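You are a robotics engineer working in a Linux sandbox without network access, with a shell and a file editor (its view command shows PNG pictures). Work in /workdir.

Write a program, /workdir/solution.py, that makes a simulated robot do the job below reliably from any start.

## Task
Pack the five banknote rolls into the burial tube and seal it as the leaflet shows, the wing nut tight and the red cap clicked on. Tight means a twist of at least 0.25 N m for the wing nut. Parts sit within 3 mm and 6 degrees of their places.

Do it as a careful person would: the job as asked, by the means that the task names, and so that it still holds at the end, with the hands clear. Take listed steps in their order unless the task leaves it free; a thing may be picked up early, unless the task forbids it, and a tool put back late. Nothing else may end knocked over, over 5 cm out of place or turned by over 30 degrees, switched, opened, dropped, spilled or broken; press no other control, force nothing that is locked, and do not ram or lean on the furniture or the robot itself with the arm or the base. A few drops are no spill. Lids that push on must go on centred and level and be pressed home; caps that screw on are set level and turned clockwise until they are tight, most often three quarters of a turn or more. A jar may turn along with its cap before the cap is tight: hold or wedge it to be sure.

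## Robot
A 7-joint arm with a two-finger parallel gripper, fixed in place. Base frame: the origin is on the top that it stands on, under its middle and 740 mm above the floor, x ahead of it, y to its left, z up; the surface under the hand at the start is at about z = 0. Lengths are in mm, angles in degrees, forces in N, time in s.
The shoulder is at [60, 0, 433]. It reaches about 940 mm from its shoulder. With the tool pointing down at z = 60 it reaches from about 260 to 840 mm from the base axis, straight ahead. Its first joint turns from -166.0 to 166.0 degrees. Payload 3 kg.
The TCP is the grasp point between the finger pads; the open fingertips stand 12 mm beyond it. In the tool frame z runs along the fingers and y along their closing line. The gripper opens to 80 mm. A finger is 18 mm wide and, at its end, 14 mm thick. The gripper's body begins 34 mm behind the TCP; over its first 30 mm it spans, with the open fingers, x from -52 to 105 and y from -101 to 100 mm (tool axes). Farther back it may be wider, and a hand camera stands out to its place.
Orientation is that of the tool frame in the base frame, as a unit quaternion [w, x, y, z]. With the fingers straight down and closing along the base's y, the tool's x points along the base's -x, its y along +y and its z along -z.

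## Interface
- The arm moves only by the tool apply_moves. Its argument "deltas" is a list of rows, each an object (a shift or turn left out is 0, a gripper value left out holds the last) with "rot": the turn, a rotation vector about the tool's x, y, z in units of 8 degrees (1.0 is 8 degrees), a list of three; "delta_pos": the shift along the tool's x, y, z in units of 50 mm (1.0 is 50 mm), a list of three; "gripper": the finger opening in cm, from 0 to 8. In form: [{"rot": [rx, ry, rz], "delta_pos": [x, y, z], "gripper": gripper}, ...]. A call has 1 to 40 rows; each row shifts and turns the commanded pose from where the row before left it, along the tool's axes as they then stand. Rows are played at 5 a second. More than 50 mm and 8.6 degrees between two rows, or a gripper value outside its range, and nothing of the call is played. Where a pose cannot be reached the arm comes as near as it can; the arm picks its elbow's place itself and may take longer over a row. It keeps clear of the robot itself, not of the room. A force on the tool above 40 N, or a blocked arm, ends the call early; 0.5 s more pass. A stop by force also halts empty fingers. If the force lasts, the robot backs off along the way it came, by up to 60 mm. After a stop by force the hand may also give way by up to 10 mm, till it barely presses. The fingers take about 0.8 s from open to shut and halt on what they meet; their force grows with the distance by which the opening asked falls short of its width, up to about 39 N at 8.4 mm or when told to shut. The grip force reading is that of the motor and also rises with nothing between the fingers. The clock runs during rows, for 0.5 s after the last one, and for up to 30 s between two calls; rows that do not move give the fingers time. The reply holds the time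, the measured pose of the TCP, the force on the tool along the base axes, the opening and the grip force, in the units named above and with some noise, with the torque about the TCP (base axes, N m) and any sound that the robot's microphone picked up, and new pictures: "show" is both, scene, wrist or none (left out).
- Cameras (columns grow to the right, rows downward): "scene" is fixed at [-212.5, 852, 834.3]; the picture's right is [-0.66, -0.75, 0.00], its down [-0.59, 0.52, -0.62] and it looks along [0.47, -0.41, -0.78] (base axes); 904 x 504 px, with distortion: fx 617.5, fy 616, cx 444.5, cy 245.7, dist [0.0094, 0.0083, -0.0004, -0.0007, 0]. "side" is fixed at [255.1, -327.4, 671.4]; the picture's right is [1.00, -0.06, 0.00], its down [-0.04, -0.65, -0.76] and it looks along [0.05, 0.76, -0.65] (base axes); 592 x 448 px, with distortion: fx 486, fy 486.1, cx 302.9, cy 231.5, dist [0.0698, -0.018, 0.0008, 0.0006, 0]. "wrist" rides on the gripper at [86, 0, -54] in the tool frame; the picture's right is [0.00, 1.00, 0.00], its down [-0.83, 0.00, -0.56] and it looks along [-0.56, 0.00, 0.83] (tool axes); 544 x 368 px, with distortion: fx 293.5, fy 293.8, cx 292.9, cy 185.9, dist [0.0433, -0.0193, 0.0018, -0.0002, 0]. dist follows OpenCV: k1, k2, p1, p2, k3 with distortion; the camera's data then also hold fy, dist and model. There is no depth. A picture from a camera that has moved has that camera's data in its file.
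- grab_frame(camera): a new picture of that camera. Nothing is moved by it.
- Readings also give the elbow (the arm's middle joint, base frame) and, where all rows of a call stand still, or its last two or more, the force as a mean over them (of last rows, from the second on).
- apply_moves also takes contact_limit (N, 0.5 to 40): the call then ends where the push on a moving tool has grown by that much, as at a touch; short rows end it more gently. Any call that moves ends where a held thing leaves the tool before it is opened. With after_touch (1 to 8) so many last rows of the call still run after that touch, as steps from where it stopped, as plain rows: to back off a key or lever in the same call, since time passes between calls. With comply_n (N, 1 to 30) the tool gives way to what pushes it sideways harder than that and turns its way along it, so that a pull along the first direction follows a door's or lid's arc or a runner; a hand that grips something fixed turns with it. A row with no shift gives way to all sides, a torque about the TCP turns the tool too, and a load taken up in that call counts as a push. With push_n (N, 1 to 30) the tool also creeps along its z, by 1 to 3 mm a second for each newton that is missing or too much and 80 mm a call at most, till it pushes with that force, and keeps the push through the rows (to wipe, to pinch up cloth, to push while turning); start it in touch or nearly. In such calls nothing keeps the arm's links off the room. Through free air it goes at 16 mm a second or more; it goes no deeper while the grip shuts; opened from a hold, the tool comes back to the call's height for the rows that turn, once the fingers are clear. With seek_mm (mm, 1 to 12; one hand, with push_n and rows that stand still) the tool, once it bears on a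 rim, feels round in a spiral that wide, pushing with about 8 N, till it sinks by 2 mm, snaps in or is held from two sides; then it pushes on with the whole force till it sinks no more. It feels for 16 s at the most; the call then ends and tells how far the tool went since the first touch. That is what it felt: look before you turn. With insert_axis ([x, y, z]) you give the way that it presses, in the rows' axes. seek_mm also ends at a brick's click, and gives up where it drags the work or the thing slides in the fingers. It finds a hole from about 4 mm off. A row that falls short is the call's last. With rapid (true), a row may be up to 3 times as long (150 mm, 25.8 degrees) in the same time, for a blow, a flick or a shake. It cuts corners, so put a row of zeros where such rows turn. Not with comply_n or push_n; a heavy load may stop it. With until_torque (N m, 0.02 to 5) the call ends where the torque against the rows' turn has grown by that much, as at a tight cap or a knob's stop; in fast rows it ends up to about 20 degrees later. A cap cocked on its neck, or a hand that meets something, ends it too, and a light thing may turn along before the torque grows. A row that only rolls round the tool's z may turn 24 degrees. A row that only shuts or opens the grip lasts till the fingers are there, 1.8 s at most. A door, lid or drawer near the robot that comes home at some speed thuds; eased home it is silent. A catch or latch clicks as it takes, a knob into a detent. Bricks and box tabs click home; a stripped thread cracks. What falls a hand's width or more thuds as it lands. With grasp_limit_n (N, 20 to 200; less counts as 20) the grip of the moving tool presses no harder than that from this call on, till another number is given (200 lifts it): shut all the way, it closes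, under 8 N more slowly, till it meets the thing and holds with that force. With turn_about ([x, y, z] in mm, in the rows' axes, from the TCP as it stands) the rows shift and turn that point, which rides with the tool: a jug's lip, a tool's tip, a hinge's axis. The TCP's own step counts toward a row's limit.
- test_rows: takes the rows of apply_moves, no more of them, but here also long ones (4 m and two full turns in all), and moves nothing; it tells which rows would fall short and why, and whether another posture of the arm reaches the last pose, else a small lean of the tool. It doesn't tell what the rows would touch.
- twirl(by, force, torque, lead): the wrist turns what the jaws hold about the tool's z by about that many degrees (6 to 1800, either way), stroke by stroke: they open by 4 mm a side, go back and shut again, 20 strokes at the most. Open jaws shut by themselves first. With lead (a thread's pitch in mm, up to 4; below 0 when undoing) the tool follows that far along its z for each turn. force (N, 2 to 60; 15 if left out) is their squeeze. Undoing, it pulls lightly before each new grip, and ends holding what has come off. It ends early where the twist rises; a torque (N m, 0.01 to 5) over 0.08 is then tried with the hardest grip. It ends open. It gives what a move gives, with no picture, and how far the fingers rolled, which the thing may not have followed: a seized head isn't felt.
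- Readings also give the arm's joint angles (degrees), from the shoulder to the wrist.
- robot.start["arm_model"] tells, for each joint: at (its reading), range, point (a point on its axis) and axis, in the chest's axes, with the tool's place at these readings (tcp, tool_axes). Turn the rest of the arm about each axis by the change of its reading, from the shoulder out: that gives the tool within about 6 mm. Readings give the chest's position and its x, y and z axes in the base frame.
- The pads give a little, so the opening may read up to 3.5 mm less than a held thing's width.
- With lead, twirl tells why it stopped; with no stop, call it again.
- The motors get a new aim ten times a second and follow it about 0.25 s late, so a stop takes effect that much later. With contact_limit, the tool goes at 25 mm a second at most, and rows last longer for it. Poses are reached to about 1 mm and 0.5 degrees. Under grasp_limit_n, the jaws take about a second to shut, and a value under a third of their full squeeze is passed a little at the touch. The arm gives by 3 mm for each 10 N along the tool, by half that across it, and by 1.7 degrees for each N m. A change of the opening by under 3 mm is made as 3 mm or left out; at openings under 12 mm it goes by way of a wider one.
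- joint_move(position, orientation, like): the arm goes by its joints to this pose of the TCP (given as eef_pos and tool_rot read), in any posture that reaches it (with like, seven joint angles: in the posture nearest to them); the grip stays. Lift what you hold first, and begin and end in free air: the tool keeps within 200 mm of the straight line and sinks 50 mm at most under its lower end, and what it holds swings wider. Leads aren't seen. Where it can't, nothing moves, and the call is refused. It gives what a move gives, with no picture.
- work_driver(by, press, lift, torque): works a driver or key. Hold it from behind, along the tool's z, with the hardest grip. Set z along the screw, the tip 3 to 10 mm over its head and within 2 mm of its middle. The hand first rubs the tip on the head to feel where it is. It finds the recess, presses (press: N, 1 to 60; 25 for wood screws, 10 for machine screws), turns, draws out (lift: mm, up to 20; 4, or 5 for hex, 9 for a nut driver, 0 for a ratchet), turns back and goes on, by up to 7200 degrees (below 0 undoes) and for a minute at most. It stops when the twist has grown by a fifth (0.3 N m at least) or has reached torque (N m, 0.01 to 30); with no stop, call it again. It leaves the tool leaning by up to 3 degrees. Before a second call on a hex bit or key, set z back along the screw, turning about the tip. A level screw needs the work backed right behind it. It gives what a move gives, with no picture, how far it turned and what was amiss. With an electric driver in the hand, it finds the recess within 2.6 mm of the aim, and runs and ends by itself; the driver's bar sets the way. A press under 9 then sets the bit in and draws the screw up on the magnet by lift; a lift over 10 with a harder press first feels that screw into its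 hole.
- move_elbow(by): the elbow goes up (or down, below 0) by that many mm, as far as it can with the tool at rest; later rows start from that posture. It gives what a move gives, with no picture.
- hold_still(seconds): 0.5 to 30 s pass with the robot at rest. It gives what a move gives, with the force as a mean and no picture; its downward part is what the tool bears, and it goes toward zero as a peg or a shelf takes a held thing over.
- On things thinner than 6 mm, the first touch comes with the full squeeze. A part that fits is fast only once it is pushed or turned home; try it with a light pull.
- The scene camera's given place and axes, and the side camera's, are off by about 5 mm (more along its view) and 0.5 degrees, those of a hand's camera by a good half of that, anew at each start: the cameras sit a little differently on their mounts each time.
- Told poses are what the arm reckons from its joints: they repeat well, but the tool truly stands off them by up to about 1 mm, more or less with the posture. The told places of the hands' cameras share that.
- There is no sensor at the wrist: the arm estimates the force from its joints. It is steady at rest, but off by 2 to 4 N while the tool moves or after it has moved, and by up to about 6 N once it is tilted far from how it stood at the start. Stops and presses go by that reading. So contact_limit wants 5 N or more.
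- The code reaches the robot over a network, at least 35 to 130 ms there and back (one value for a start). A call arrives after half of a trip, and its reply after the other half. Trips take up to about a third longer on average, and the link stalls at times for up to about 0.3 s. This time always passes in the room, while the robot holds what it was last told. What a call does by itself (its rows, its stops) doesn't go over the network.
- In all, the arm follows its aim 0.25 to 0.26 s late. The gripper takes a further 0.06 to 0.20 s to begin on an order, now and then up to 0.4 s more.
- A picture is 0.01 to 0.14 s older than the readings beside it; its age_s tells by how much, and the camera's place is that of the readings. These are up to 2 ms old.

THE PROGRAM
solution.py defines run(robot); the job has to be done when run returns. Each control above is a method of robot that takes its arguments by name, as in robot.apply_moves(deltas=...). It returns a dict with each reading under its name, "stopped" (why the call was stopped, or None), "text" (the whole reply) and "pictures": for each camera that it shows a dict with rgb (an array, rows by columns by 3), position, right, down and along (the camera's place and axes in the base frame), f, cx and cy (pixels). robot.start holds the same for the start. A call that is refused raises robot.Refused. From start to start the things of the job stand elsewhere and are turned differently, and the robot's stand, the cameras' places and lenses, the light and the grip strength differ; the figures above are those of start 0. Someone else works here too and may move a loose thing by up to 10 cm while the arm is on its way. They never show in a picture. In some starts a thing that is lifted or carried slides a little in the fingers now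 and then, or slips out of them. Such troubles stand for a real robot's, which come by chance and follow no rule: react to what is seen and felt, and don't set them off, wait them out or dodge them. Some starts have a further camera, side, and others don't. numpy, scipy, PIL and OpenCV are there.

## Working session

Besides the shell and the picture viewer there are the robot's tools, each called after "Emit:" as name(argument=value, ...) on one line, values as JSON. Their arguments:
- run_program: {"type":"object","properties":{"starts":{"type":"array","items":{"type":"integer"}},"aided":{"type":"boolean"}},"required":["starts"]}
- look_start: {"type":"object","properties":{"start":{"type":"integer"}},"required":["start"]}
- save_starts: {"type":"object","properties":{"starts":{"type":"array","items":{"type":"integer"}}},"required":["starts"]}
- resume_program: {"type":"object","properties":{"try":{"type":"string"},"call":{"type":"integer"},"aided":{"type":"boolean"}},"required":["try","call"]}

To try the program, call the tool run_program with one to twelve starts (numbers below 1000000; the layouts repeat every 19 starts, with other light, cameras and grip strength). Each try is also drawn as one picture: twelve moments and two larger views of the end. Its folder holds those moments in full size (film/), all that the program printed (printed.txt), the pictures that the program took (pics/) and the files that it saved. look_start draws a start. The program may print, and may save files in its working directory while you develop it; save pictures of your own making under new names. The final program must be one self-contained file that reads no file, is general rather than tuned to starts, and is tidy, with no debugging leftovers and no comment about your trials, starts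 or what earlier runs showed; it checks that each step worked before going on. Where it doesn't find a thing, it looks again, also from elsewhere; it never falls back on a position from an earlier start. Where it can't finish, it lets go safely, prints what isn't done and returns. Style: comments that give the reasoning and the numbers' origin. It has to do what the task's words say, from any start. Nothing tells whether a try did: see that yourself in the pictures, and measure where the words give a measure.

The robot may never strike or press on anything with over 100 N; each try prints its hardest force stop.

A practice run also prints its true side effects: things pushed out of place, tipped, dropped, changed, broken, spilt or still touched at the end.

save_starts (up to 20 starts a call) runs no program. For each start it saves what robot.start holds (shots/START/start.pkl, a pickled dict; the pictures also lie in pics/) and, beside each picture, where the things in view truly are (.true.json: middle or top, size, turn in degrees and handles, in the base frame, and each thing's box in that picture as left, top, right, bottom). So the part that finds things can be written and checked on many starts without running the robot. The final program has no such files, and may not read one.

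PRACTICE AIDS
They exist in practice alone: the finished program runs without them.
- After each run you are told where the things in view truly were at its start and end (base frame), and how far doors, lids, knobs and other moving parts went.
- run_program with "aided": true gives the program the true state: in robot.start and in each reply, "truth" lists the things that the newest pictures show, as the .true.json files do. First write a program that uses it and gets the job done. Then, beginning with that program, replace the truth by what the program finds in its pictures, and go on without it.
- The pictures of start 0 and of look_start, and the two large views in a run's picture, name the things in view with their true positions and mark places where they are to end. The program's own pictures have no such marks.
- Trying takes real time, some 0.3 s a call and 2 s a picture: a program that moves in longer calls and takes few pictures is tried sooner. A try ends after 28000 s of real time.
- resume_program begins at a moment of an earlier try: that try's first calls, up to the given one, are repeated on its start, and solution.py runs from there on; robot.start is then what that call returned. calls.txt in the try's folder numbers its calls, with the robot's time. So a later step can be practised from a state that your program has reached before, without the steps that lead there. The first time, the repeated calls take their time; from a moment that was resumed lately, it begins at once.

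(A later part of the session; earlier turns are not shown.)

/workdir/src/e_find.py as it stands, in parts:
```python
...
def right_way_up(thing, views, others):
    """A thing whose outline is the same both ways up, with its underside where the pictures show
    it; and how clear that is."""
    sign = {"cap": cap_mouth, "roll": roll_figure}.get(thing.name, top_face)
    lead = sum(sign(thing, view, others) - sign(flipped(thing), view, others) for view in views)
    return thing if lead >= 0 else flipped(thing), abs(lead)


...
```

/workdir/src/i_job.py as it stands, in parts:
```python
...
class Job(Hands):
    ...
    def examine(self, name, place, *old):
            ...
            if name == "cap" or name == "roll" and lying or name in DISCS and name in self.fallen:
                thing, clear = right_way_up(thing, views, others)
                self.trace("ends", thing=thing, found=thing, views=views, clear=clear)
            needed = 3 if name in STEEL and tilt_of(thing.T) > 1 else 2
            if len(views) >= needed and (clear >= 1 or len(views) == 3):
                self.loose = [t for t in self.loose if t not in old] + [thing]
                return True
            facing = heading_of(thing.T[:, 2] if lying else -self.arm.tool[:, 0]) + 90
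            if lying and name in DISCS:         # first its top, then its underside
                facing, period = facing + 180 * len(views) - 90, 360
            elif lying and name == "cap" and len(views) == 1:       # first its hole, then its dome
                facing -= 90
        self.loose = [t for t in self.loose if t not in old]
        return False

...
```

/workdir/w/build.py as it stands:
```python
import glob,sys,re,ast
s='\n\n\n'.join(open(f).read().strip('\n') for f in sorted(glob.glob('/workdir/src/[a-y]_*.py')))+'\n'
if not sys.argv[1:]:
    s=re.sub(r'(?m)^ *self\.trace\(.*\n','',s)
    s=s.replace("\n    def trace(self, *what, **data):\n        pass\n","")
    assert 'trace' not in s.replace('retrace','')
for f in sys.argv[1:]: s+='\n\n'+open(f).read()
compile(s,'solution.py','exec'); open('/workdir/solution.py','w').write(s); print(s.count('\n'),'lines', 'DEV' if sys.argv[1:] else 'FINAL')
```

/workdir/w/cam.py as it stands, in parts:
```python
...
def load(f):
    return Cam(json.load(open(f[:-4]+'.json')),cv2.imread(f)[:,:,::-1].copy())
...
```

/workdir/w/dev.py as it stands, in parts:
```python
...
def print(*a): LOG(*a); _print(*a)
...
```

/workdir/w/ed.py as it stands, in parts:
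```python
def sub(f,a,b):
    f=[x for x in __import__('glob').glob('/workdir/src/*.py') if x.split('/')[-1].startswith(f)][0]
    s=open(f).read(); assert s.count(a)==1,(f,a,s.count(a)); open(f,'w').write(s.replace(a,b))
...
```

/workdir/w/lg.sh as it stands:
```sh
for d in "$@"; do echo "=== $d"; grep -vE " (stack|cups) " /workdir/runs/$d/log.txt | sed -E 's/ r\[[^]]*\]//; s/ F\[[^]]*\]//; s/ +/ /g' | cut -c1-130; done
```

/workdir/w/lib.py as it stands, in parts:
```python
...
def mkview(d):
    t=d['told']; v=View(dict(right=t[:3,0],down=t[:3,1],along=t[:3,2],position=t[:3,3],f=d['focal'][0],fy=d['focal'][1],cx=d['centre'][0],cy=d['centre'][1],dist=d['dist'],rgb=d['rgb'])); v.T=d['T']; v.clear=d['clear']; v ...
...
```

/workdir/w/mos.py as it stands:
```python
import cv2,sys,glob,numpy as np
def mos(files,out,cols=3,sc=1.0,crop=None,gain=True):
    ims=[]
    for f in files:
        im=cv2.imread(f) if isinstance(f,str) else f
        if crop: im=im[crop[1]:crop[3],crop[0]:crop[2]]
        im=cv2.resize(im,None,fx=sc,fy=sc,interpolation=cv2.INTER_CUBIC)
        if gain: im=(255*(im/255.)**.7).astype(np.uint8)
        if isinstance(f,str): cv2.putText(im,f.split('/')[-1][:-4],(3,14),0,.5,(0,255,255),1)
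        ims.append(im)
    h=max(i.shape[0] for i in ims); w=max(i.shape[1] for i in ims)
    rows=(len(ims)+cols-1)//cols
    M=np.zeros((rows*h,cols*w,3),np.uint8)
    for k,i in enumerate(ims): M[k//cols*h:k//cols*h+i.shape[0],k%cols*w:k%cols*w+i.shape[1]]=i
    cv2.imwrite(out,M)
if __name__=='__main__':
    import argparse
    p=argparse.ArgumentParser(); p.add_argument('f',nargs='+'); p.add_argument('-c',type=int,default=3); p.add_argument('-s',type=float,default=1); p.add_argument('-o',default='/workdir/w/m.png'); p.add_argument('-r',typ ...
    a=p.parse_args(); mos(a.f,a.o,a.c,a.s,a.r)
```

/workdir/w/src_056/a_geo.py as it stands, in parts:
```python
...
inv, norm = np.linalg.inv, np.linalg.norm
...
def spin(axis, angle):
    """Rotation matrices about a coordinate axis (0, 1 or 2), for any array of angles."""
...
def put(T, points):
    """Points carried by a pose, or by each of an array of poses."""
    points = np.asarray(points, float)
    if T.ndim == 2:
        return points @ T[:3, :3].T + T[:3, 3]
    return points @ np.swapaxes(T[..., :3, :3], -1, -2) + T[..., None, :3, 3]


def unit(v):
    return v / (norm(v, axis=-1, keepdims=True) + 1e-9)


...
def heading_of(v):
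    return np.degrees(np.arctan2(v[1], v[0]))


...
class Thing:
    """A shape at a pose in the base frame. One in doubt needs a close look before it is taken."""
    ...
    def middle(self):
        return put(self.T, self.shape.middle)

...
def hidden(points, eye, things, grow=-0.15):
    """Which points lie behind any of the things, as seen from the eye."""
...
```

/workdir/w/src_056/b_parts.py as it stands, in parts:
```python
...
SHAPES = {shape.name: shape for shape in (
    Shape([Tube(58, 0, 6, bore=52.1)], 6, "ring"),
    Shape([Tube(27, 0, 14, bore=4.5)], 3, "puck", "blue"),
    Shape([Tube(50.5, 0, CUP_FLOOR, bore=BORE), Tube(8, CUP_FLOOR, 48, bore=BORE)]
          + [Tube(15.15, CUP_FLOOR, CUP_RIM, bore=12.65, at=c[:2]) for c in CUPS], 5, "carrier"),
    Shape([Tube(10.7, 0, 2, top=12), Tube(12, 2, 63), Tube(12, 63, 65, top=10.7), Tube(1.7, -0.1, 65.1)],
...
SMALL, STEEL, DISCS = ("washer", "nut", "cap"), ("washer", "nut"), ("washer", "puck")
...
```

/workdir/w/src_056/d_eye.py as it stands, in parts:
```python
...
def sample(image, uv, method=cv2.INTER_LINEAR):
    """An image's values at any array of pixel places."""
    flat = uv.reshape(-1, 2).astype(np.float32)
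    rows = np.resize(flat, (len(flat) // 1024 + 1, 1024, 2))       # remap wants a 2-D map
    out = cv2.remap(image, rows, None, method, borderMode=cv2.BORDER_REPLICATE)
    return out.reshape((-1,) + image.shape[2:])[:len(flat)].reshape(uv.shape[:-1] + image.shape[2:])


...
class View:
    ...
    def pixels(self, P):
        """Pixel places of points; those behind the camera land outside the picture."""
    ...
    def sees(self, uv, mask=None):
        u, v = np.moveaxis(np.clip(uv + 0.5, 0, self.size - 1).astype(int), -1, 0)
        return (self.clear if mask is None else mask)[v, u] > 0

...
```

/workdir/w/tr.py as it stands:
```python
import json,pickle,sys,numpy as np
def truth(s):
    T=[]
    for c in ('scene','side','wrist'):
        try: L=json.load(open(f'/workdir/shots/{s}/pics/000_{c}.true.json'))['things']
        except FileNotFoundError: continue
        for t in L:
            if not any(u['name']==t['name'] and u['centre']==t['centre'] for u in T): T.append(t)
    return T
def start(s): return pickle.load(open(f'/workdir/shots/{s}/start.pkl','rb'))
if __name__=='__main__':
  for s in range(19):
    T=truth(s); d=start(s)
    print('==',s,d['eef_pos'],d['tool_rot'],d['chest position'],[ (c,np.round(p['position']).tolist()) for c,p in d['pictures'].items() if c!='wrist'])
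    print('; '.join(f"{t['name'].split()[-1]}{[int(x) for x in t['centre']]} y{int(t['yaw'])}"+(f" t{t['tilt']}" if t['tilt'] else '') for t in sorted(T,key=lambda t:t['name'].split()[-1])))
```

```bash
cd /workdir; python3 w/build.py; for s in 245 226 202 204; do bash w/lg.sh 060_start$s | grep -E "===|HARNESS|restage|plan (puck|washer|cap)|in hand (puck|washer|cap)|square|harness" | cut -c1-125; done; cat w/t80.py
```

```text
2423 lines FINAL
=== 060_start245
#34 82s HARNESS p[339.9 103.2 239.3] w80.1 g0.0 lean=-10 w=54.0
#49 113s in hand puck d[ 0.6 0.5 -0. ] E[-0.6 -0.1 -0.2] t80/80 merit=0.46
#57 129s HARNESS p[ 262.2 -300.2 158.1] w61.9 g0.1 lean=154 w=14.0
#67 174s in hand puck d[ 0.2 -0.3 0.1] E[-0.6 -0.3 0. ] t89/90 merit=0.53
#75 188s restage p[ 341.9 -223.9 159.7] w22.0 g0.0 place=[ 266.8 -267.4 36.4] take=20.68 leave=46.76 lean=-132 w=14.0
#85 213s in hand puck d[ 0.2 -0.4 0.1] E[-0.1 -0.4 -0.1] t96/96 merit=0.53
#95 235s plan puck p[ 220.2 -319. 150.3] w22.0 g0.1 take=55.71 leave=59.46 lean=90 w=54.0
#106 270s in hand puck d[-0.5 -0.1 0. ] E[ 0.1 0.5 -0.5] t2/0 merit=0.47
#108 272s in hand puck d[0. 0.1 0.1] E[0.4 0.1 0.2] t0/2 merit=0.47
#232 523s restage p[362.4 84.2 255.8] w79.4 g0.0 place=[267.8 227. 20. ] take=18.93 leave=51.12 lean=-103 w=24.0
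#284 648s square p[383.9 59.5 236.3] w80.1 g0.0 off=1.28
#329 731s HARNESS p[ 398.6 -289.1 147.2] w79.4 g0.1 lean=-54 w=30.0
#342 753s in hand washer d[-0.4 0.1 -0.5] E[-0.6 0.3 0.5] t90/89 merit=0.39
#352 781s HARNESS p[ 387.4 -210.7 147. ] w38.5 g0.1 lean=0 w=9.0
#362 813s in hand washer d[-0.3 -0. -0.2] E[-0.7 1.4 -0.5] t90/90 merit=0.48
#373 840s restage p[ 411.9 -200.8 147.3] w17.1 g0.0 place=[ 386.9 -185.2 23.9] take=3.76 leave=12.96 lean=-103 w=30.0
#383 868s in hand washer d[-0.2 -0.7 1.1] E[-1. 0.8 0.6] t102/96 merit=0.44
#393 894s plan washer p[ 387.9 -150. 147.6] w38.1 g0.2 take=19.16 leave=26.9 lean=-50 w=30.0
#405 926s in hand washer d[-0.6 -0.2 -0.6] E[-0.2 -0.6 0.9] t0/180 merit=0.43
#407 928s in hand washer d[ 0.1 -0.4 0.1] E[-0.3 -0.8 0.5] t0/180 merit=0.44
#528 1188s HARNESS p[ 322.7 -272.6 147.3] w79.8 g0.0 lean=62 w=15.0
#540 1212s in hand cap d[ 0.7 -0.6 -0.7] E[-0.3 0.1 -1.7] t2/1 merit=0.58
#548 1226s plan cap p[ 345.4 -282.9 147.6] w23.4 g0.1 take=10.27 leave=16.85 lean=20 w=15.0
#558 1249s in hand cap d[-0.4 0.1 -1.5] E[-0.8 -0.1 -0.2] t1/0 merit=0.53
#560 1251s in hand cap d[0.2 0.2 0.3] E[-0.1 0.3 0.5] t0/1 merit=0.54
=== 060_start226
#34 82s HARNESS p[314.6 94.6 238.9] w80.0 g0.0 lean=-10 w=54.0
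#50 119s in hand puck d[0.6 0.5 0.6] E[ 1.3 -0.1 -0.2] t80/80 merit=0.52
#60 138s HARNESS p[ 400.5 -238.5 159.7] w61.6 g0.0 lean=55 w=14.0
#71 185s in hand puck d[-0. 0.5 -0.4] E[ 0.6 0. -0. ] t91/90 merit=0.69
#81 210s plan puck p[ 390.9 -271.2 159.5] w22.0 g0.0 take=41.48 leave=53.44 lean=90 w=54.0
#92 236s in hand puck d[0. 1.3 0.3] E[ 0.4 0.8 -0.7] t1/0 merit=0.48
#94 238s in hand puck d[-0.1 0.3 -0. ] E[-0.1 1.7 -0.6] t0/2 merit=0.49
#230 570s restage p[281.5 370.8 156.6] w0.0 g17.8 place=[268.4 228.1 20.3] take=13.27 leave=55.05 lean=-103 w=24.0
#292 726s restage p[318.2 602. 147.5] w80.0 g0.0 place=[248.4 228.1 20.3] take=3.06 leave=25.06 lean=180 w=65.06
#338 838s square p[387.5 60.2 237. ] w80.0 g0.1 off=-0.57
#383 923s HARNESS p[ 400. -288.9 147.2] w80.0 g0.1 lean=-55 w=30.0
#396 946s in hand washer d[-0.8 -0.1 0.5] E[-0.2 0.3 0.8] t90/90 merit=0.3
#406 969s HARNESS p[ 385.8 -209.9 147.3] w37.6 g0.0 lean=-180 w=9.0
#416 1014s in hand washer d[-0. 0.6 0.2] E[0.6 0.5 1.1] t89/90 merit=0.5
#427 1040s restage p[ 435.6 -115.4 147.3] w17.0 g0.1 place=[ 388.5 -183.9 23.9] take=12.95 leave=17.76 lean=-90 w=30.0
#437 1068s in hand washer d[-0.3 0.2 0.2] E[0.6 0.6 0.8] t99/96 merit=0.41
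#447 1094s plan washer p[ 390.7 -211.6 147.5] w38.8 g0.1 take=28.11 leave=31.71 lean=-75 w=30.0
#458 1126s in hand washer d[-0. -0.4 -0.2] E[0.6 0.2 0.5] t0/0 merit=0.41
#460 1128s in hand washer d[-0.4 -0.4 0.2] E[ 0.4 -0.2 0.9] t0/0 merit=0.35
#574 1400s HARNESS p[ 323.6 -273.2 147.3] w80.0 g0.0 lean=62 w=15.0
#586 1424s in hand cap d[0.3 0.4 0.8] E[ 0.8 0.1 -0.6] t6/1 merit=0.65
#594 1440s plan cap p[ 348.2 -282.2 147.5] w23.2 g0.2 take=10.18 leave=16.49 lean=20 w=15.0
#604 1462s in hand cap d[ 0.5 0.7 -0.2] E[ 1.1 0.4 -0.4] t0/0 merit=0.57
#606 1465s in hand cap d[ 0.1 -0. 0.1] E[ 1. 1.1 -0.1] t1/0 merit=0.61
=== 060_start202
#34 85s HARNESS p[341.1 54.1 238.9] w80.0 g0.1 lean=38 w=54.0
#47 107s in hand puck d[ 1. 0.8 -0.5] E[1.3 0.8 0.3] t87/83 merit=0.63
#57 131s HARNESS p[ 288.7 -297.9 159.2] w61.8 g0.0 lean=30 w=14.0
#68 180s in hand puck d[-0.5 -0.4 -0.2] E[-0.7 0.5 -0.1] t91/90 merit=0.56
#76 195s restage p[ 368. -242.5 158.2] w22.0 g0.1 place=[ 267.5 -317. 36.1] take=13.83 leave=9.8 lean=120 w=54.0
#86 220s in hand puck d[ 0.1 -0.4 -1.1] E[ 0.1 -0.4 -0.8] t96/96 merit=0.42
#96 242s plan puck p[ 242.5 -344. 159.4] w61.8 g0.1 take=22.07 leave=60.25 lean=90 w=54.0
#107 274s in hand puck d[-0.5 -0.3 -0.4] E[ 0.1 -0.1 -0.6] t2/0 merit=0.52
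#109 276s in hand puck d[ 0.2 0.2 -0. ] E[-0.7 0.2 -1.1] t0/2 merit=0.48
#218 502s restage p[361.6 -35. 267.9] w80.0 g0.1 place=[247.5 210. 8.1] take=22.36 leave=22.15 lean=-52 w=24.0
#254 576s square p[373.9 27.5 236.3] w80.0 g0.1 off=0.72
#311 691s HARNESS p[ 428.7 -267.9 147.3] w79.8 g0.1 lean=48 w=30.0
#323 715s in hand washer d[ 1.4 -0.4 -0. ] E[0.7 0. 0.9] t84/83 merit=0.62
#334 745s HARNESS p[ 248.5 -330.6 147.3] w38.4 g0.0 lean=48 w=9.0
#348 801s plan washer p[ 227.1 -353.6 147.3] w0.0 g28.8 take=10.74 leave=14.97 lean=-28 w=30.0
#359 832s in hand washer d[0. 0.1 0.1] E[-1.8 0. 0.3] t1/0 merit=0.44
#361 834s in hand washer d[-0.3 -0.3 0. ] E[-1.9 0.1 0.7] t0/0 merit=0.44
#486 1118s HARNESS p[ 479.7 -295.6 147.5] w79.8 g0.1 lean=0 w=23.0
#497 1140s in hand cap d[-2.1 0. 0.1] E[-3.1 0.3 0.1] t91/90 merit=0.4
#505 1158s plan cap p[ 379.7 -219.4 147.2] w30.6 g0.1 take=21.69 leave=24.01 lean=90 w=14.8
#516 1183s in hand cap d[0.6 0.3 0. ] E[ 0.2 0. -1.5] t0/1 merit=0.61
#518 1185s in hand cap d[-0.3 -0.4 -0.3] E[ 0. 0.5 -0.9] t0/0 merit=0.58
=== 060_start204
#34 81s HARNESS p[315.9 93.4 239.1] w79.9 g0.1 lean=38 w=54.0
#47 102s in hand puck d[-0.6 0.9 0.1] E[-0.5 0.7 1.5] t87/84 merit=0.61
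#57 124s HARNESS p[ 328.9 -212.6 159.1] w61.8 g0.0 lean=0 w=14.0
#68 171s in hand puck d[ 1.1 -0.3 0.2] E[-0.2 -0.9 1. ] t90/90 merit=0.54
#76 190s plan puck p[334.7 312.9 159.6] w21.8 g0.1 take=18.42 leave=43.93 lean=77 w=54.0
#88 216s in hand puck d[0.2 1. 0.3] E[ 0.1 1.2 -0.5] t2/0 merit=0.52
#90 217s in hand puck d[-0. -0.1 0.4] E[-0.5 1.3 -0.4] t1/2 merit=0.54
#230 490s square p[386.2 59.6 237. ] w79.5 g0.1 off=-1.28
#273 561s HARNESS p[ 246.2 -321.3 147.2] w79.5 g0.1 lean=48 w=30.0
#289 591s in hand washer d[0.1 0.2 0.1] E[0.5 0.2 1. ] t80/79 merit=0.66
#301 623s HARNESS p[ 432.5 -153. 147.4] w38.5 g0.1 lean=0 w=9.0
#313 670s in hand washer d[ 0.6 -0.3 -0.1] E[-0.8 -1. 0.6] t90/90 merit=0.61
#344 755s restage p[255.7 293.2 146.8] w17.0 g0.1 place=[ 407.5 -144.5 23.9] take=13.24 leave=37.43 lean=-116 w=30.0
#356 789s in hand washer d[-0.4 0.5 0.1] E[-1.2 1.6 0.3] t99/94 merit=0.57
#367 816s restage p[ 416.5 -171.7 146.8] w37.7 g0.1 place=[ 407.5 -144.5 23.9] take=8.92 leave=17.05 lean=0 w=9.0
#377 843s in hand washer d[ 0.5 0.9 -0.1] E[ 1.2 0.6 -0.1] t96/96 merit=0.56
#387 869s plan washer p[ 409.4 -173.2 147.2] w17.0 g0.0 take=45.55 leave=30.96 lean=-75 w=30.0
#399 899s in hand washer d[ 0.1 -0.9 -0.5] E[ 0.1 -0.5 0.9] t1/0 merit=0.42
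#401 901s in hand washer d[ 0. -0.1 0.4] E[ 0.8 -0.9 1. ] t0/1 merit=0.36
#529 1184s HARNESS p[ 424.5 -260.6 147.1] w79.5 g0.0 lean=62 w=15.0
#540 1207s in hand cap d[0.7 0.8 1.1] E[-0. 0.9 -0.6] t7/0 merit=0.65
#548 1222s plan cap p[ 346.1 -284.5 147.3] w22.9 g0.1 take=10.27 leave=16.73 lean=20 w=15.0
#558 1244s in hand cap d[ 0.1 0.3 -0.1] E[ 0.6 0.5 -0.5] t1/0 merit=0.58
#560 1246s in hand cap d[ 0. -0.1 0.1] E[0.7 0.5 0.2] t0/1 merit=0.62
from off import *
ims=[];N=[];C=[]
for s in range(174,186):
    b=bench_from(56,s); F=wfiles(56,s); p=b.foot.T[:2,3]; out=[]
    for f in F:
        d=json.load(open(f[:-4]+'.json')); r=np.array([*p,70])-d['position']; n=int(f.split('/')[-1][:3])
        if abs(norm(r)-260)<3 and unit(r)@d['along']>.9999 and 100<n: best=f
        eye=np.array(d['position'])
        if n>300 and abs(d['along'][2]+.83)<.01 and abs(norm(eye[:2]-p)-86)<5 and 275<eye[2]<295:
            b.built=[Thing(SHAPES[k],b.foot.T@shift(Z*SEATS[k])) for k in ('ring','puck','carrier','pipe','lid','washer','nut')]
            v=wview(f,b,80); b.look=lambda **k:v; got={}
            b.trace=lambda what,**k: got.update(k) if what=='nut' else None
            try: b.watch_nut()
            except Trouble: pass
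            out.append((n,round(float(got['merit']),2),round(float(got['found'].T[2,3]-got['thing'].T[2,3]),1))); C.append((s,f))
            if s==181: N.append(draw(v,[got['found']],b.screens(b.built[-1]),zoom=got['found'],size=300))
    ims.append(best); print(s,out)
mos(ims,'m2.png',6,1,(190,90,400,290)); mos(N,'m.png',4,gain=False); pickle.dump(C,open('nutpics.pkl','wb'))
```

```bash
cd /workdir; for s in 245 226 202 204; do bash w/lg.sh 060_start$s | grep -E "===|(ends|examined) washer|ends puck" | cut -c1-125; done; grep -n "def right_way_up" -B3 -A48 src/e_find.py; grep -n "def flipped" -A5 src/*.py
```

```text
=== 060_start245
#55 122s ends puck d[0. 0. 0.] E[-1.1 -3.7 -1.3] t82/90 clear=0.0
#57 129s ends puck d[0. 0. 0.] E[-1.2 0.2 -0. ] t90/90 clear=1.5104608535766602
#73 183s ends puck d[0. 0. 0.] E[-0.5 -0. -0. ] t90/90 clear=0.0
#75 188s ends puck d[0. 0. 0.] E[-0.4 0.4 -0. ] t90/90 clear=1.3886852264404297
#91 222s ends puck d[0. 0. 0.] E[-0.3 0.6 -0. ] t90/90 clear=0.0
#93 230s ends puck d[0. 0. 0.] E[-0.5 0.7 -0. ] t90/90 clear=0.07816394418478012
#95 235s ends puck d[0. 0. 0.] E[-0.7 1.6 -0. ] t90/90 clear=0.2531988024711609
#324 720s examined washer d[ 1.3 -0.4 -2. ] E[ 0.2 -0.5 -1.5] t27/28 merit=0.54
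#327 726s examined washer d[ 0.9 -0.2 0.1] E[-0.2 -0.3 0.6] t28/28 merit=0.44
#329 731s examined washer d[ 1.1 -0.1 -0.9] E[-0.1 -0.2 -0.4] t28/28 merit=0.47
#348 763s examined washer d[ 0.2 0.9 -0.1] E[-0.9 0.2 -0. ] t90/90 merit=0.42
#348 763s ends washer d[0. 0. 0.] E[-0.9 0.2 -0. ] t90/90 clear=0.0
#350 770s examined washer d[ 0.7 0.9 -0.1] E[-0.4 0.2 -0. ] t90/90 merit=0.45
#350 770s ends washer d[0. 0. 0.] E[-0.4 0.2 -0. ] t90/90 clear=0.14
#352 781s examined washer d[ 0.4 1.1 -0.1] E[-0.7 0.4 0. ] t90/90 merit=0.43
#352 781s ends washer d[0. 0. 0.] E[-0.7 0.4 0. ] t90/90 clear=1.44
#368 824s examined washer d[-1.7 -4.7 -0.1] E[-0.8 -0.4 -0. ] t90/90 merit=0.4
#368 824s ends washer d[0. 0. 0.] E[-0.8 -0.4 -0. ] t90/90 clear=0.0
#371 833s examined washer d[-2.1 -4.6 -0.1] E[-1.2 -0.3 -0. ] t90/90 merit=0.44
#371 833s ends washer d[0. 0. 0.] E[-1.2 -0.3 -0. ] t90/90 clear=2.44
#373 840s examined washer d[-2.5 -4.4 -0.1] E[-1.5 -0.1 -0. ] t90/90 merit=0.46
#373 840s ends washer d[0. 0. 0.] E[-1.5 -0.1 -0. ] t90/90 clear=4.83
#389 881s examined washer d[ 1. -0.7 -0.5] E[-0. -0.4 -0. ] t90/90 merit=0.5
#389 881s ends washer d[0. 0. 0.] E[-0. -0.4 -0. ] t90/90 clear=0.0
#391 887s examined washer d[ 1. -0.8 -0.5] E[-0.1 -0.5 -0. ] t90/90 merit=0.52
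#391 887s ends washer d[0. 0. 0.] E[-0.1 -0.5 -0. ] t90/90 clear=0.03
#393 894s examined washer d[ 1. -0.9 -0.5] E[-0.1 -0.6 -0. ] t90/90 merit=0.52
#393 894s ends washer d[0. 0. 0.] E[-0.1 -0.6 -0. ] t90/90 clear=0.01
=== 060_start226
#56 128s ends puck d[0. 0. 0.] E[ 0.3 -0.3 -0. ] t90/90 clear=0.0
#58 133s ends puck d[0. 0. 0.] E[ 0.3 -0.7 -0. ] t90/90 clear=0.5610261559486389
#60 138s ends puck d[0. 0. 0.] E[ 0.3 -0.7 -0. ] t90/90 clear=1.0473988056182861
#77 195s ends puck d[0. 0. 0.] E[ 0.7 -0.2 -0. ] t90/90 clear=0.0
#79 200s ends puck d[0. 0. 0.] E[ 0.6 -0.3 -0. ] t90/90 clear=0.0
#81 210s ends puck d[0. 0. 0.] E[ 0.2 -0. -0. ] t90/90 clear=0.6486104130744934
#378 912s examined washer d[ 0.3 -0.7 -0.7] E[ 1.3 -0.1 -1. ] t28/28 merit=0.57
#381 918s examined washer d[-0. -0.5 1.1] E[1. 0. 0.8] t29/28 merit=0.49
#383 923s examined washer d[-0.1 -0.6 1. ] E[ 0.9 -0. 0.7] t29/28 merit=0.52
#402 956s examined washer d[-3.4 -0.1 -0. ] E[ 0.2 0.6 -0. ] t90/90 merit=0.48
#402 956s ends washer d[0. 0. 0.] E[ 0.2 0.6 -0. ] t90/90 clear=0.0
#404 962s examined washer d[-3.6 -0.1 -0. ] E[-0.1 0.5 -0. ] t90/90 merit=0.51
#404 962s ends washer d[0. 0. 0.] E[-0.1 0.5 -0. ] t90/90 clear=1.31
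#406 969s examined washer d[-3.6 -0.1 -0. ] E[-0.1 0.5 -0. ] t90/90 merit=0.53
#406 969s ends washer d[0. 0. 0.] E[-0.1 0.5 -0. ] t90/90 clear=2.63
#422 1024s examined washer d[ 0.6 -1.1 -0.1] E[1.1 0.5 0. ] t90/90 merit=0.46
#422 1024s ends washer d[0. 0. 0.] E[1.1 0.5 0. ] t90/90 clear=0.0
#425 1034s examined washer d[-0.2 -1. -0.1] E[ 0.3 0.6 -0. ] t90/90 merit=0.45
#425 1034s ends washer d[0. 0. 0.] E[ 0.3 0.6 -0. ] t90/90 clear=2.55
#427 1040s examined washer d[-0.3 -1. -0.1] E[ 0.2 0.6 -0. ] t90/90 merit=0.5
#427 1040s ends washer d[0. 0. 0.] E[ 0.2 0.6 -0. ] t90/90 clear=5.15
#443 1079s examined washer d[6.7 5.4 3.7] E[5.2 7. 4.1] t95/90 merit=0.29
#443 1079s ends washer d[0. 0. 0.] E[5.2 7. 4.1] t95/90 clear=0.0
#445 1086s examined washer d[ 1.8 -1.3 -0.4] E[ 0.4 0.3 -0. ] t90/90 merit=0.52
#445 1086s ends washer d[0. 0. 0.] E[ 0.4 0.3 -0. ] t90/90 clear=1.21
#447 1094s examined washer d[ 1.6 -1.3 -0.4] E[ 0.2 0.3 -0. ] t90/90 merit=0.53
#447 1094s ends washer d[0. 0. 0.] E[ 0.2 0.3 -0. ] t90/90 clear=2.4
=== 060_start202
#53 120s ends puck d[0. 0. 0.] E[ 0.1 0.6 -0. ] t90/90 clear=0.0
#55 126s ends puck d[0. 0. 0.] E[-0.4 0.5 -0. ] t90/90 clear=0.002640870399773121
#57 131s ends puck d[0. 0. 0.] E[-0.6 0.3 -0. ] t90/90 clear=0.02275160327553749
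#74 191s ends puck d[0. 0. 0.] E[ 0.2 -3.6 -1. ] t97/90 clear=0.0
#76 195s ends puck d[0. 0. 0.] E[ 0.3 -1.2 -0. ] t90/90 clear=1.4974370002746582
#92 229s ends puck d[0. 0. 0.] E[ 0.3 0.1 -0. ] t90/90 clear=0.0
#94 236s ends puck d[0. 0. 0.] E[-0.1 0.2 -0. ] t90/90 clear=0.46155810356140137
#96 242s ends puck d[0. 0. 0.] E[-0.2 1.1 -0. ] t90/90 clear=1.033858060836792
#308 686s examined washer d[0.6 0. 0. ] E[-0.1 0.5 -0.5] t0/0 merit=0.62
#311 691s examined washer d[ 0.3 -0.2 -0. ] E[-0.3 0.2 -0.5] t0/0 merit=0.63
#329 727s examined washer d[-5.4 -4.9 -0.2] E[ 0. 0. -0.] t90/90 merit=0.34
#329 727s ends washer d[0. 0. 0.] E[ 0. 0. -0.] t90/90 clear=0.0
#332 738s examined washer d[-5.7 -4.9 -0.2] E[-0.2 0.1 -0. ] t90/90 merit=0.45
#332 738s ends washer d[0. 0. 0.] E[-0.2 0.1 -0. ] t90/90 clear=1.76
#334 745s examined washer d[-6. -4.7 -0.2] E[-0.5 0.2 -0. ] t90/90 merit=0.5
#334 745s ends washer d[0. 0. 0.] E[-0.5 0.2 -0. ] t90/90 clear=3.32
#346 795s examined washer d[ 18.5 -11.6 -10.5] E[ 0.4 0.1 -0.5] t0/0 merit=0.58
#346 795s ends washer d[0. 0. 0.] E[ 0.4 0.1 -0.5] t0/0 clear=1.87
#348 801s examined washer d[ 18.3 -11.2 -10.5] E[ 0.3 0.5 -0.5] t0/0 merit=0.59
#348 801s ends washer d[0. 0. 0.] E[ 0.3 0.5 -0.5] t0/0 clear=3.68
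=== 060_start204
#53 114s ends puck d[0. 0. 0.] E[ 0.7 0.6 -0. ] t90/90 clear=0.0
#55 119s ends puck d[0. 0. 0.] E[ 0.4 0.2 -0. ] t90/90 clear=0.19283628463745117
#57 124s ends puck d[0. 0. 0.] E[ 0.4 -0. -0. ] t90/90 clear=0.3004884123802185
#74 182s ends puck d[0. 0. 0.] E[-0.4 1.2 -0. ] t90/90 clear=0.0
#76 190s ends puck d[0. 0. 0.] E[ 0.4 -0. -0. ] t90/90 clear=1.1067984104156494
#270 556s examined washer d[ 1. -0.4 0. ] E[ 0.7 0.4 -0.5] t0/0 merit=0.48
#273 561s examined washer d[0.7 0.5 0. ] E[ 0.4 1.3 -0.5] t0/0 merit=0.53
#296 606s examined washer d[-2.3 2. -0.6] E[ 0.1 -0.1 0. ] t90/90 merit=0.48
#296 606s ends washer d[0. 0. 0.] E[ 0.1 -0.1 0. ] t90/90 clear=0.0
#299 616s examined washer d[-2.5 1.8 -0.7] E[-0.1 -0.3 -0. ] t90/90 merit=0.42
#299 616s ends washer d[0. 0. 0.] E[-0.1 -0.3 -0. ] t90/90 clear=2.57
#301 623s examined washer d[-3.6 2.3 -0.6] E[-1.1 0.3 0. ] t90/90 merit=0.47
#301 623s ends washer d[0. 0. 0.] E[-1.1 0.3 0. ] t90/90 clear=4.91
#319 682s examined washer d[-146.5 -54.1 -8.3] E[-154.8 -55.7 -8. ] t90/90 merit=0.46
#319 682s ends washer d[0. 0. 0.] E[-154.8 -55.7 -8. ] t90/90 clear=0.0
#321 692s examined washer d[ 7.9 5. -0.3] E[-0.3 3.5 -0. ] t90/90 merit=0.31
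#340 736s examined washer d[0. 0. 0.] E[-0.2 0.5 -0. ] t90/90 merit=0.34
#340 736s ends washer d[0. 0. 0.] E[-0.2 0.5 -0. ] t90/90 clear=0.0
#342 743s examined washer d[0. 0. 0.] E[-0.8 0.4 -0. ] t90/90 merit=0.33
#342 743s ends washer d[0. 0. 0.] E[-0.8 0.4 -0. ] t90/90 clear=1.7
#344 755s examined washer d[0. 0. 0.] E[-0.3 0.1 -0. ] t90/90 merit=0.34
#344 755s ends washer d[0. 0. 0.] E[-0.3 0.1 -0. ] t90/90 clear=2.51
#362 801s examined washer d[14.3 8.2 -0.5] E[ 5.7 10.1 -0. ] t90/90 merit=0.41
#362 801s ends washer d[0. 0. 0.] E[ 5.7 10.1 -0. ] t90/90 clear=0.0
#365 809s examined washer d[ 8.3 -0.8 -0.5] E[-0.3 1.2 -0. ] t90/90 merit=0.39
#365 809s ends washer d[0. 0. 0.] E[-0.3 1.2 -0. ] t90/90 clear=1.2
#367 816s examined washer d[ 8.4 -0.5 -0.5] E[-0.2 1.5 -0. ] t90/90 merit=0.43
#367 816s ends washer d[0. 0. 0.] E[-0.2 1.5 -0. ] t90/90 clear=2.42
#383 852s examined washer d[ 2. -1.7 -0.5] E[ 0.5 1.3 -0. ] t90/90 merit=0.61
#383 852s ends washer d[0. 0. 0.] E[ 0.5 1.3 -0. ] t90/90 clear=0.0
#385 858s examined washer d[ 1.6 -2. -0.5] E[0.1 1. 0. ] t90/90 merit=0.56
#385 858s ends washer d[0. 0. 0.] E[0.1 1. 0. ] t90/90 clear=0.28
#387 869s examined washer d[ 1.4 -1.7 -0.5] E[-0.1 1.2 -0. ] t90/90 merit=0.53
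#387 869s ends washer d[0. 0. 0.] E[-0.1 1.2 -0. ] t90/90 clear=1.5
299-    return 4 * (np.median(sample(shade, uv[seen])) - ground - np.log(0.85 * light))
300-
301-
302:def right_way_up(thing, views, others):
303-    """A thing whose outline is the same both ways up, with its underside where the pictures show
304-    it; and how clear that is."""
305-    sign = {"cap": cap_mouth, "roll": roll_figure}.get(thing.name, top_face)
306-    lead = sum(sign(thing, view, others) - sign(flipped(thing), view, others) for view in views)
307-    return thing if lead >= 0 else flipped(thing), abs(lead)
308-
309-
310-def pose_in_hand(thing, view, tool, pad):
311-    """How a held thing sits in the fingers, and the merit of that. It mostly sits as it was taken,
312-    but it can sink between the pads and swivel about them: that has to fit clearly better."""
313-    axes, slack = tool[:3, :3], np.array([1.5, 0.5, 1.5, 0.7, 1.5, 0.7])
314-    sunk = np.array([shift(-Z * depth) @ about(pad, turn(axes[:, 1] * angle))
315-                     for depth in range(-2, 16) for angle in range(-15, 16, 3)])
316-    starts = [thing] + [best_motion(thing, motions, [view], [], grade)[1] for motions, grade in (
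317-        (sunk, "coarse"), (sunk, "fine"), (shakes(pad, 3 * slack, axes), "coarse"))]
318-    if thing.name in SMALL:
319-        slid = np.array([shift(axes @ [x, 0, z]) for x in range(-7, 8) for z in range(-7, 8)])
320-        swivelled = [best_motion(thing.moved(about(pad, turn(axes[:, 1] * angle))), slid, [view], [])
321-                     for angle in range(-45, 46, 5)]
322-        starts += [start for _, start in sorted(swivelled, key=lambda s: -s[0])[:4]]
323-    fits = [fit(thing, [view], [], slack / 2, (3, 2, 1.5), axes)]
324-    for start in starts:
325-        fits.append(fit(start, [view], [], 2 * slack, (5, 3, 2, 1.5), axes))
326-        for size in (1, 0.4):
327-            start = best_motion(start, shakes(pad, size * slack, axes), [view], [], "fine")[1]
328-        fits.append(fit(start, [view], [], slack, (2, 1.5), axes))
329-    merits = [evidence(t, [view], [])[0] * max(0.8, 1 - 0.03 * norm(t.skin - thing.skin, axis=1).mean())
330-              for t in fits]
331-    return fits[np.argmax(merits)], max(merits)
src/e_find.py:244:def flipped(thing):
src/e_find.py-245-    return Thing(thing.shape, thing.T @ about(thing.shape.middle, turn(X * 180)))
src/e_find.py-246-
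src/e_find.py-247-
src/e_find.py-248-def cap_mouth(cap, view, others):
src/e_find.py-249-    """How much the end that the cap's pose puts below looks like its open end; 1 is a clear sign."""
```

```bash
cd /workdir; sed -n 244,300p src/e_find.py; cd w; python3 - <<'EOF'
from off import *
F=[f'/workdir/runs/060_start245/v{n:03d}_ends.png' for n in (368,371,373,389,391,393,91,93,95)]
im=np.vstack([np.hstack([cv2.imread(f) for f in F[k:k+3]]) for k in (0,3,6)]); cv2.imwrite('m.png',im)
EOF
```

```text
def flipped(thing):
    return Thing(thing.shape, thing.T @ about(thing.shape.middle, turn(X * 180)))


def cap_mouth(cap, view, others):
    """How much the end that the cap's pose puts below looks like its open end; 1 is a clear sign."""
    eye = put(inv(cap.T), view.eye)
    facing, toward = -unit(eye - cap.shape.middle)[2], unit(eye * [1, 1, 0])
    in_sight = view.sees(view.pixels(cap.skin)).all() and not hidden(cap.middle[None], view.eye, others)[0]
    if not in_sight or facing < -0.25:
        return 0.0
    if facing < 0.25:
        # From the side, the red outline narrows within 1 mm at the open end, within 2 at the dome.
        zs = np.arange(-6, 12, 0.1)
        P = np.outer(np.arange(-10, 10.1, 0.25), np.cross(Z, toward)) + zs[:, None, None] * Z
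        shade = np.log(sample(view.rgb, view.pixels(put(cap.T, P))) + 4)
        width = np.clip(shade[..., 0] - shade[..., 1] - 0.2, 0, 0.6).sum(1)
        width /= np.median(width[zs > 5]) + 1e-6
        return -0.1 * ((width > 0.4) & (width < 0.85) & (zs < 5)).sum()
    # From the end, the hole is a dark spot with brighter red all round it: 3 times as bright in
    # shade, 1.25 times where light falls in. On the dome there is no such spot.
    spots = np.array([toward * r + Z * z for r in (-1.5, 0, 1.5) for z in np.arange(-2.5, 2.6, 0.5)])
    P = spots[:, None, None] + (spin(2, np.arange(0, 360, 30)) @ X)[:, None] * np.arange(0, 6.6, 0.5)[:, None]
    red, green, _ = np.moveaxis(sample(blur(view.rgb, 0.5), view.pixels(put(cap.T, P))) + 4, -1, 0)
    rim = (red * (red > 1.4 * green) * (norm(P[..., :2], axis=-1) < 7)).max(2).min(1)
    return np.clip(8 * np.log((rim / red[:, 0, 0]).max() / 1.1 + 1e-3), -0.5, 1.5)


def roll_figure(roll, view, others):
    """How clearly the big dark figure shows where standing rolls have it, 11 to 21 mm above their
    foot; 1 is a clear sign."""
    toward = unit(put(inv(roll.T), view.eye) * [1, 1, 0])
    P = put(roll.T, (spin(2, np.arange(-66, 67, 4)) @ toward * 12)[:, None] + np.outer(np.arange(5, 61), Z))
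    uv = view.pixels(P)
    seen = (view.sees(uv) & ~hidden(P.reshape(-1, 3), view.eye, others).reshape(P.shape[:2])).all(1)
    shade = np.log(sample(view.rgb[..., 1], uv) + 4)[seen]
    return np.clip(np.median(shade, axis=1, keepdims=True) - shade[:, 7:16] - 0.1, 0, 0.3).sum() / 5


def top_face(thing, view, others):
    """How much the face that the pose puts on top looks like the washer's or the puck's top; 1 is a
    clear sign. The bounds lie halfway between what tops and undersides show."""
    radius, height = thing.shape.high[::2]
    P = put(thing.T, np.kron(np.linspace(0.42, 0.85, 10)[:, None], spin(2, np.arange(0, 360, 4)) @ X) * radius
            + Z * height)
    uv, shade = view.pixels(P), np.log(view.rgb.mean(2) + 4)
    seen, green = view.sees(uv) & ~hidden(P, view.eye, others, 1), view.tints["green"] > 0
    if seen.mean() < 0.3 or unit(view.eye - thing.middle) @ thing.T[:3, 2] < 0.3:
        return 0.0
    if thing.name == "puck":        # its vent holes vary the shade by 5 %, the grain alone by 0.3 %
        return np.log(np.median(np.abs(sample(blur(shade, 0.8) - blur(shade, 2.5), uv[seen]))) / 0.012 + 0.1)
    # The washer's steel is brighter than the board's green, and its rubber 0.6 times as bright. A face
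    # that stands upright gets half the light. The grey table is 1.4 times as bright as the green.
    ground = np.median(shade[green]) if green.mean() > 0.01 else np.median(shade) - np.log(1.4)
    light = 0.5 + 0.5 * max(0, thing.T[2, 2])
    return 4 * (np.median(sample(shade, uv[seen])) - ground - np.log(0.85 * light))
```

View /workdir/w/m.png

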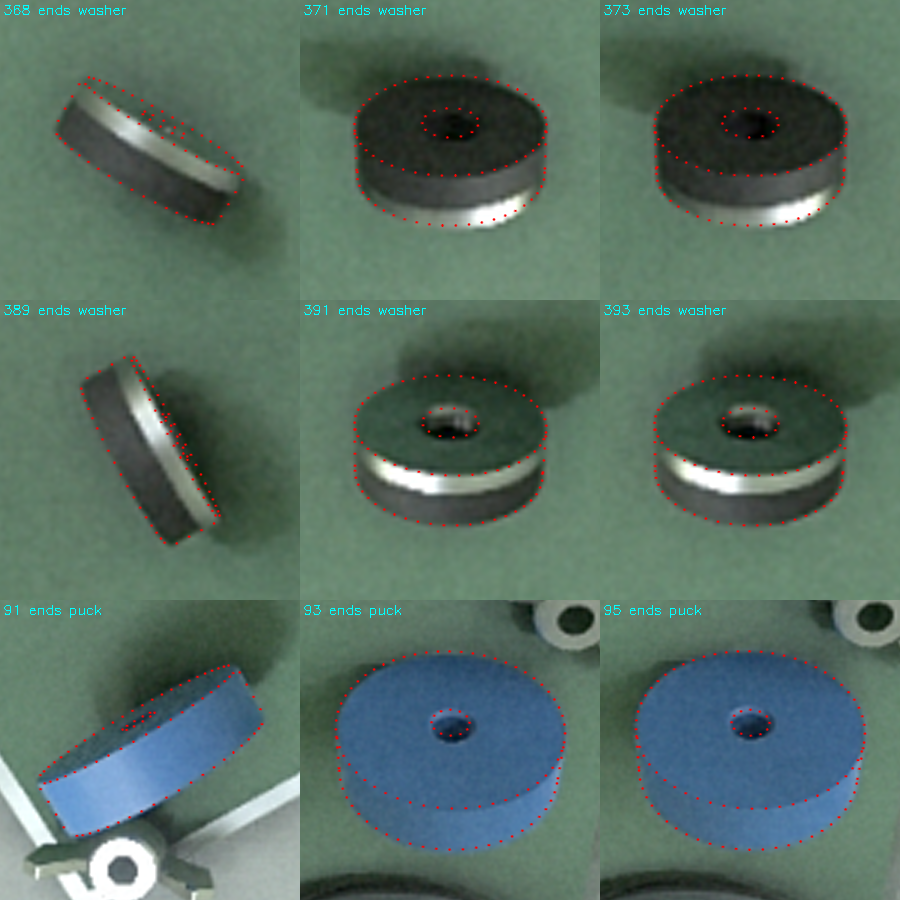

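```bash
cd /workdir/w; cat ed.py; cat > e29.py <<'EOF'
from ed import *
sub('e_','''    # The washer's steel is brighter than the board's green, and its rubber 0.6 times as bright. A face
    # that stands upright gets half the light. The grey table is 1.4 times as bright as the green.
    ground = np.median(shade[green]) if green.mean() > 0.01 else np.median(shade) - np.log(1.4)
    light = 0.5 + 0.5 * max(0, thing.T[2, 2])
    return 4 * (np.median(sample(shade, uv[seen])) - ground - np.log(0.85 * light))
''','''    # The washer's steel is brighter than the board's green, and its rubber 0.6 times as bright. The
    # grey table is 1.4 times as bright as the green.
    ground = np.median(shade[green]) if green.mean() > 0.01 else np.median(shade) - np.log(1.4)
    return 4 * (np.median(sample(shade, uv[seen])) - ground - np.log(0.85))


def steel_band(washer, view, others):
    """How bright the rim is in the third that the washer's pose puts on top. Standing on its edge, its
    steel face mirrors the board and may look as dark as the rubber; the steel's rim mirrors the light."""
    toward = unit(put(inv(washer.T), view.eye) * [1, 1, 0])
    arc = spin(2, np.arange(-40, 41, 4)) @ toward * washer.shape.high[0]
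    uv = view.pixels(put(washer.T, arc[:, None] + np.outer(np.arange(5.5, 9, 0.5), Z)))
    in_sight = view.sees(view.pixels(washer.skin)).all() and not hidden(washer.middle[None], view.eye, others)[0]
    return 2 * np.log(sample(view.rgb.mean(2), uv) + 4).mean() if in_sight else 0.0
''')
sub('e_','''    sign = {"cap": cap_mouth, "roll": roll_figure}.get(thing.name, top_face)
''','''    sign = {"cap": cap_mouth, "roll": roll_figure}.get(thing.name, top_face)
    if thing.name == "washer" and abs(thing.T[2, 2]) < 0.7:
        sign = steel_band
''')
sub('i_','''            if lying and name in DISCS:         # first its top, then its underside
                facing, period = facing + 180 * len(views) - 90, 360
''','''            if lying and name in DISCS:         # the face that this picture did not show
                facing, period = heading_of(thing.T[:, 2] * put(inv(thing.T), views[-1].eye)[2]), 360
''')
EOF
python3 e29.py; cd ..; python3 w/build.py; grep -n "def stance" -A8 src/*.py; grep -n "def heading_of" -A3 src/*.py; grep -n "pkl" w/lib.py | head; grep -n "^def " w/lib.py
```

```text
def sub(f,a,b):
    f=[x for x in __import__('glob').glob('/workdir/src/*.py') if x.split('/')[-1].startswith(f)][0]
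    s=open(f).read(); assert s.count(a)==1,(f,a,s.count(a)); open(f,'w').write(s.replace(a,b))
def cut(f,a,z,b):
    "replace from a up to (not including) z"
    f=[x for x in __import__('glob').glob('/workdir/src/*.py') if x.split('/')[-1].startswith(f)][0]
    s=open(f).read(); assert s.count(a)==1,(f,a,s.count(a)); i=s.index(a); k=s.index(z,i+len(a)) if z else len(s); open(f,'w').write(s[:i]+b+s[k:])
2434 lines FINAL
src/a_geo.py:112:def stance(heading, lean=0.0):
src/a_geo.py-113-    """A tool pose with the fingers down. The hand camera looks toward the heading; with lean
src/a_geo.py-114-    above 0 the hand leans that way, which lifts the camera's side."""
src/a_geo.py-115-    return pose(spin(2, heading) @ spin(1, lean) @ np.diag([-1.0, 1.0, -1.0]))
src/a_geo.py-116-
src/a_geo.py-117-
src/a_geo.py-118-# ---------------------------------------------------------------------------------------------
src/a_geo.py-119-# Solids
src/a_geo.py-120-
src/a_geo.py:77:def heading_of(v):
src/a_geo.py-78-    return np.degrees(np.arctan2(v[1], v[0]))
src/a_geo.py-79-
src/a_geo.py-80-
22:    d=pickle.load(open(f'/workdir/runs/{run:03d}_start{s}/log.pkl','rb'))
49:    for s,T,V,k,P in pickle.load(open('/workdir/w/sets.pkl','rb')):
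6:def pic(f):
8:def rundir(n): return glob.glob(f'/workdir/runs/{n:03d}_*')[0]
9:def wpic(run,n,cam='wrist'): return pic(f'{rundir(run)}/pics/{n:03d}_{cam}.png')
10:def draw(view,things,others=(),zoom=None,size=440,label='',sc=1.5,mask=False):
21:def load_log(run,s):
30:def true_of(d,name): return [t for t in d['truth'] if t['name'].split()[-1]==name]
31:def err(d,th):
35:def setup(run,s):
42:def pview(f):
46:def mkview(d):
48:def sets():
```

```bash
cd /workdir/w; sed -n 42,47p lib.py; cat > t85.py <<'EOF'
from off import *
ims=[]
for f in sorted(glob.glob('/workdir/runs/*/p*_ends.pkl')):
    d=pickle.load(open(f,'rb'))
    if d['name']!='washer' or abs(d['found'][2,2])>.7: continue
    v=mkview(d); t,c=right_way_up(Thing(SHAPES['washer'],d['found']),[v],[])
    u=v.pixels(put(t.T,np.array([Z*4.5,Z*22]))); s=2.6; o=65-s*u[0]
    im=cv2.warpAffine(v.rgb[:,:,::-1].astype(np.uint8),np.array([[s,0,o[0]],[0,s,o[1]]]),(130,130),flags=cv2.INTER_CUBIC)
    cv2.circle(im,tuple((u[1]*s+o).astype(int).tolist()),4,(0,0,255),-1); cv2.putText(im,f'{c:.1f}',(2,12),0,.45,(255,255,0),1); ims.append(im)
print(len(ims)); ims+=[ims[0]*0]*(-len(ims)%9)
cv2.imwrite('m.png',np.vstack([np.hstack(ims[k:k+9]) for k in range(0,len(ims),9)]))
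EOF
python3 t85.py
```

```text
def pview(f):
    d=pickle.load(open(f,'rb')); t=d['told']
    v=View(dict(right=t[:3,0],down=t[:3,1],along=t[:3,2],position=t[:3,3],f=d['focal'][0],fy=d['focal'][1],cx=d['centre'][0],cy=d['centre'][1],dist=d['dist'],rgb=d['rgb'])); v.T=d['T']; v.clear=d['clear']; v.d=d
    return v
def mkview(d):
    t=d['told']; v=View(dict(right=t[:3,0],down=t[:3,1],along=t[:3,2],position=t[:3,3],f=d['focal'][0],fy=d['focal'][1],cx=d['centre'][0],cy=d['centre'][1],dist=d['dist'],rgb=d['rgb'])); v.T=d['T']; v.clear=d['clear']; v.d=d; v.tag=d.get('tag'); return v
40
```

View /workdir/w/m.png

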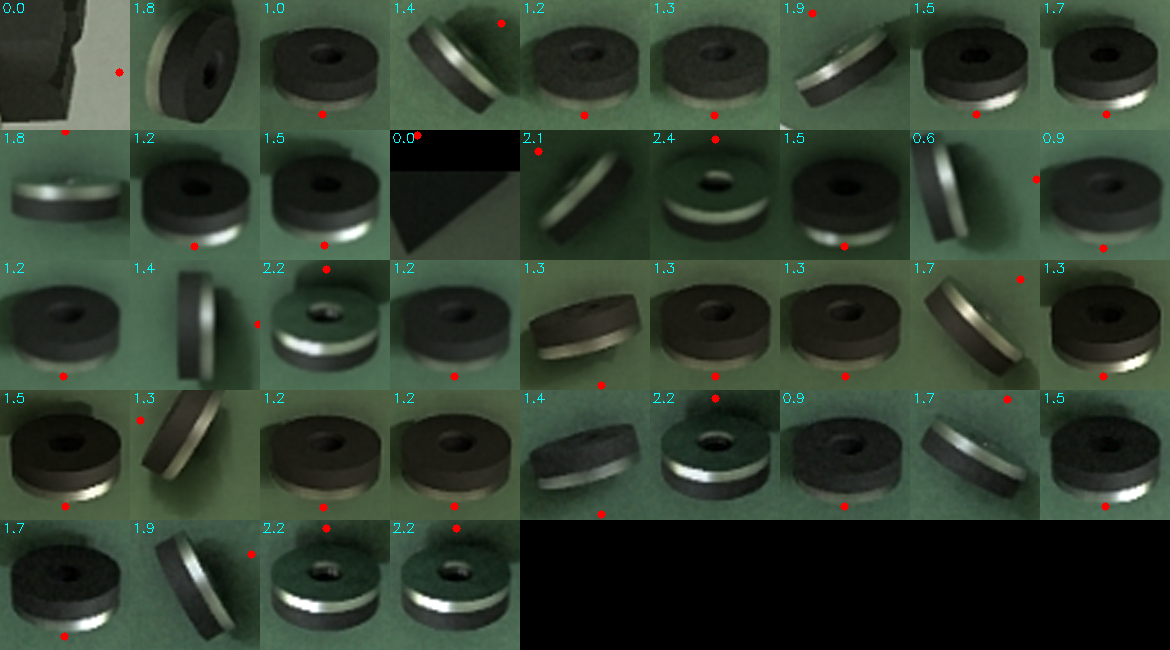

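```bash
cd /workdir; grep -hE "ends (washer|puck)" runs/05[3-9]*/log.txt runs/06*/log.txt | grep -oE "(washer|puck)| t[0-9]+/[0-9]+" | tr '\n' ' ' | sed 's/washer/\nwasher/g; s/puck/\npuck/g' | sort | uniq -c; cd w; python3 - <<'EOF'
from off import *
mos([f'/workdir/runs/060_start{s}/pics/{n:03d}_wrist.png' for s,n in ((226,338),(204,230))],'m2.png',2,1,(190,90,400,290))
EOF
cd ..; python3 w/build.py w/dev.py w/edge.py
```

```text
      1 
      4 puck  t0/0 
      1 puck  t82/90 
     24 puck  t90/90 
      1 puck  t97/90 
      8 washer  t0/0 
     33 washer  t90/90 
      1 washer  t95/90 
2543 lines DEV[ WARN:0@0.257] global loadsave.cpp:275 findDecoder imread_('/workdir/runs/060_start204/pics/230_wrist.png'): can't open/read file: check file path/integrity
Traceback (most recent call last):
  File "<stdin>", line 2, in <module>
  File "/workdir/w/mos.py", line 6, in mos
    if crop: im=im[crop[1]:crop[3],crop[0]:crop[2]]
                ~~^^^^^^^^^^^^^^^^^^^^^^^^^^^^^^^^^
TypeError: 'NoneType' object is not subscriptable
```

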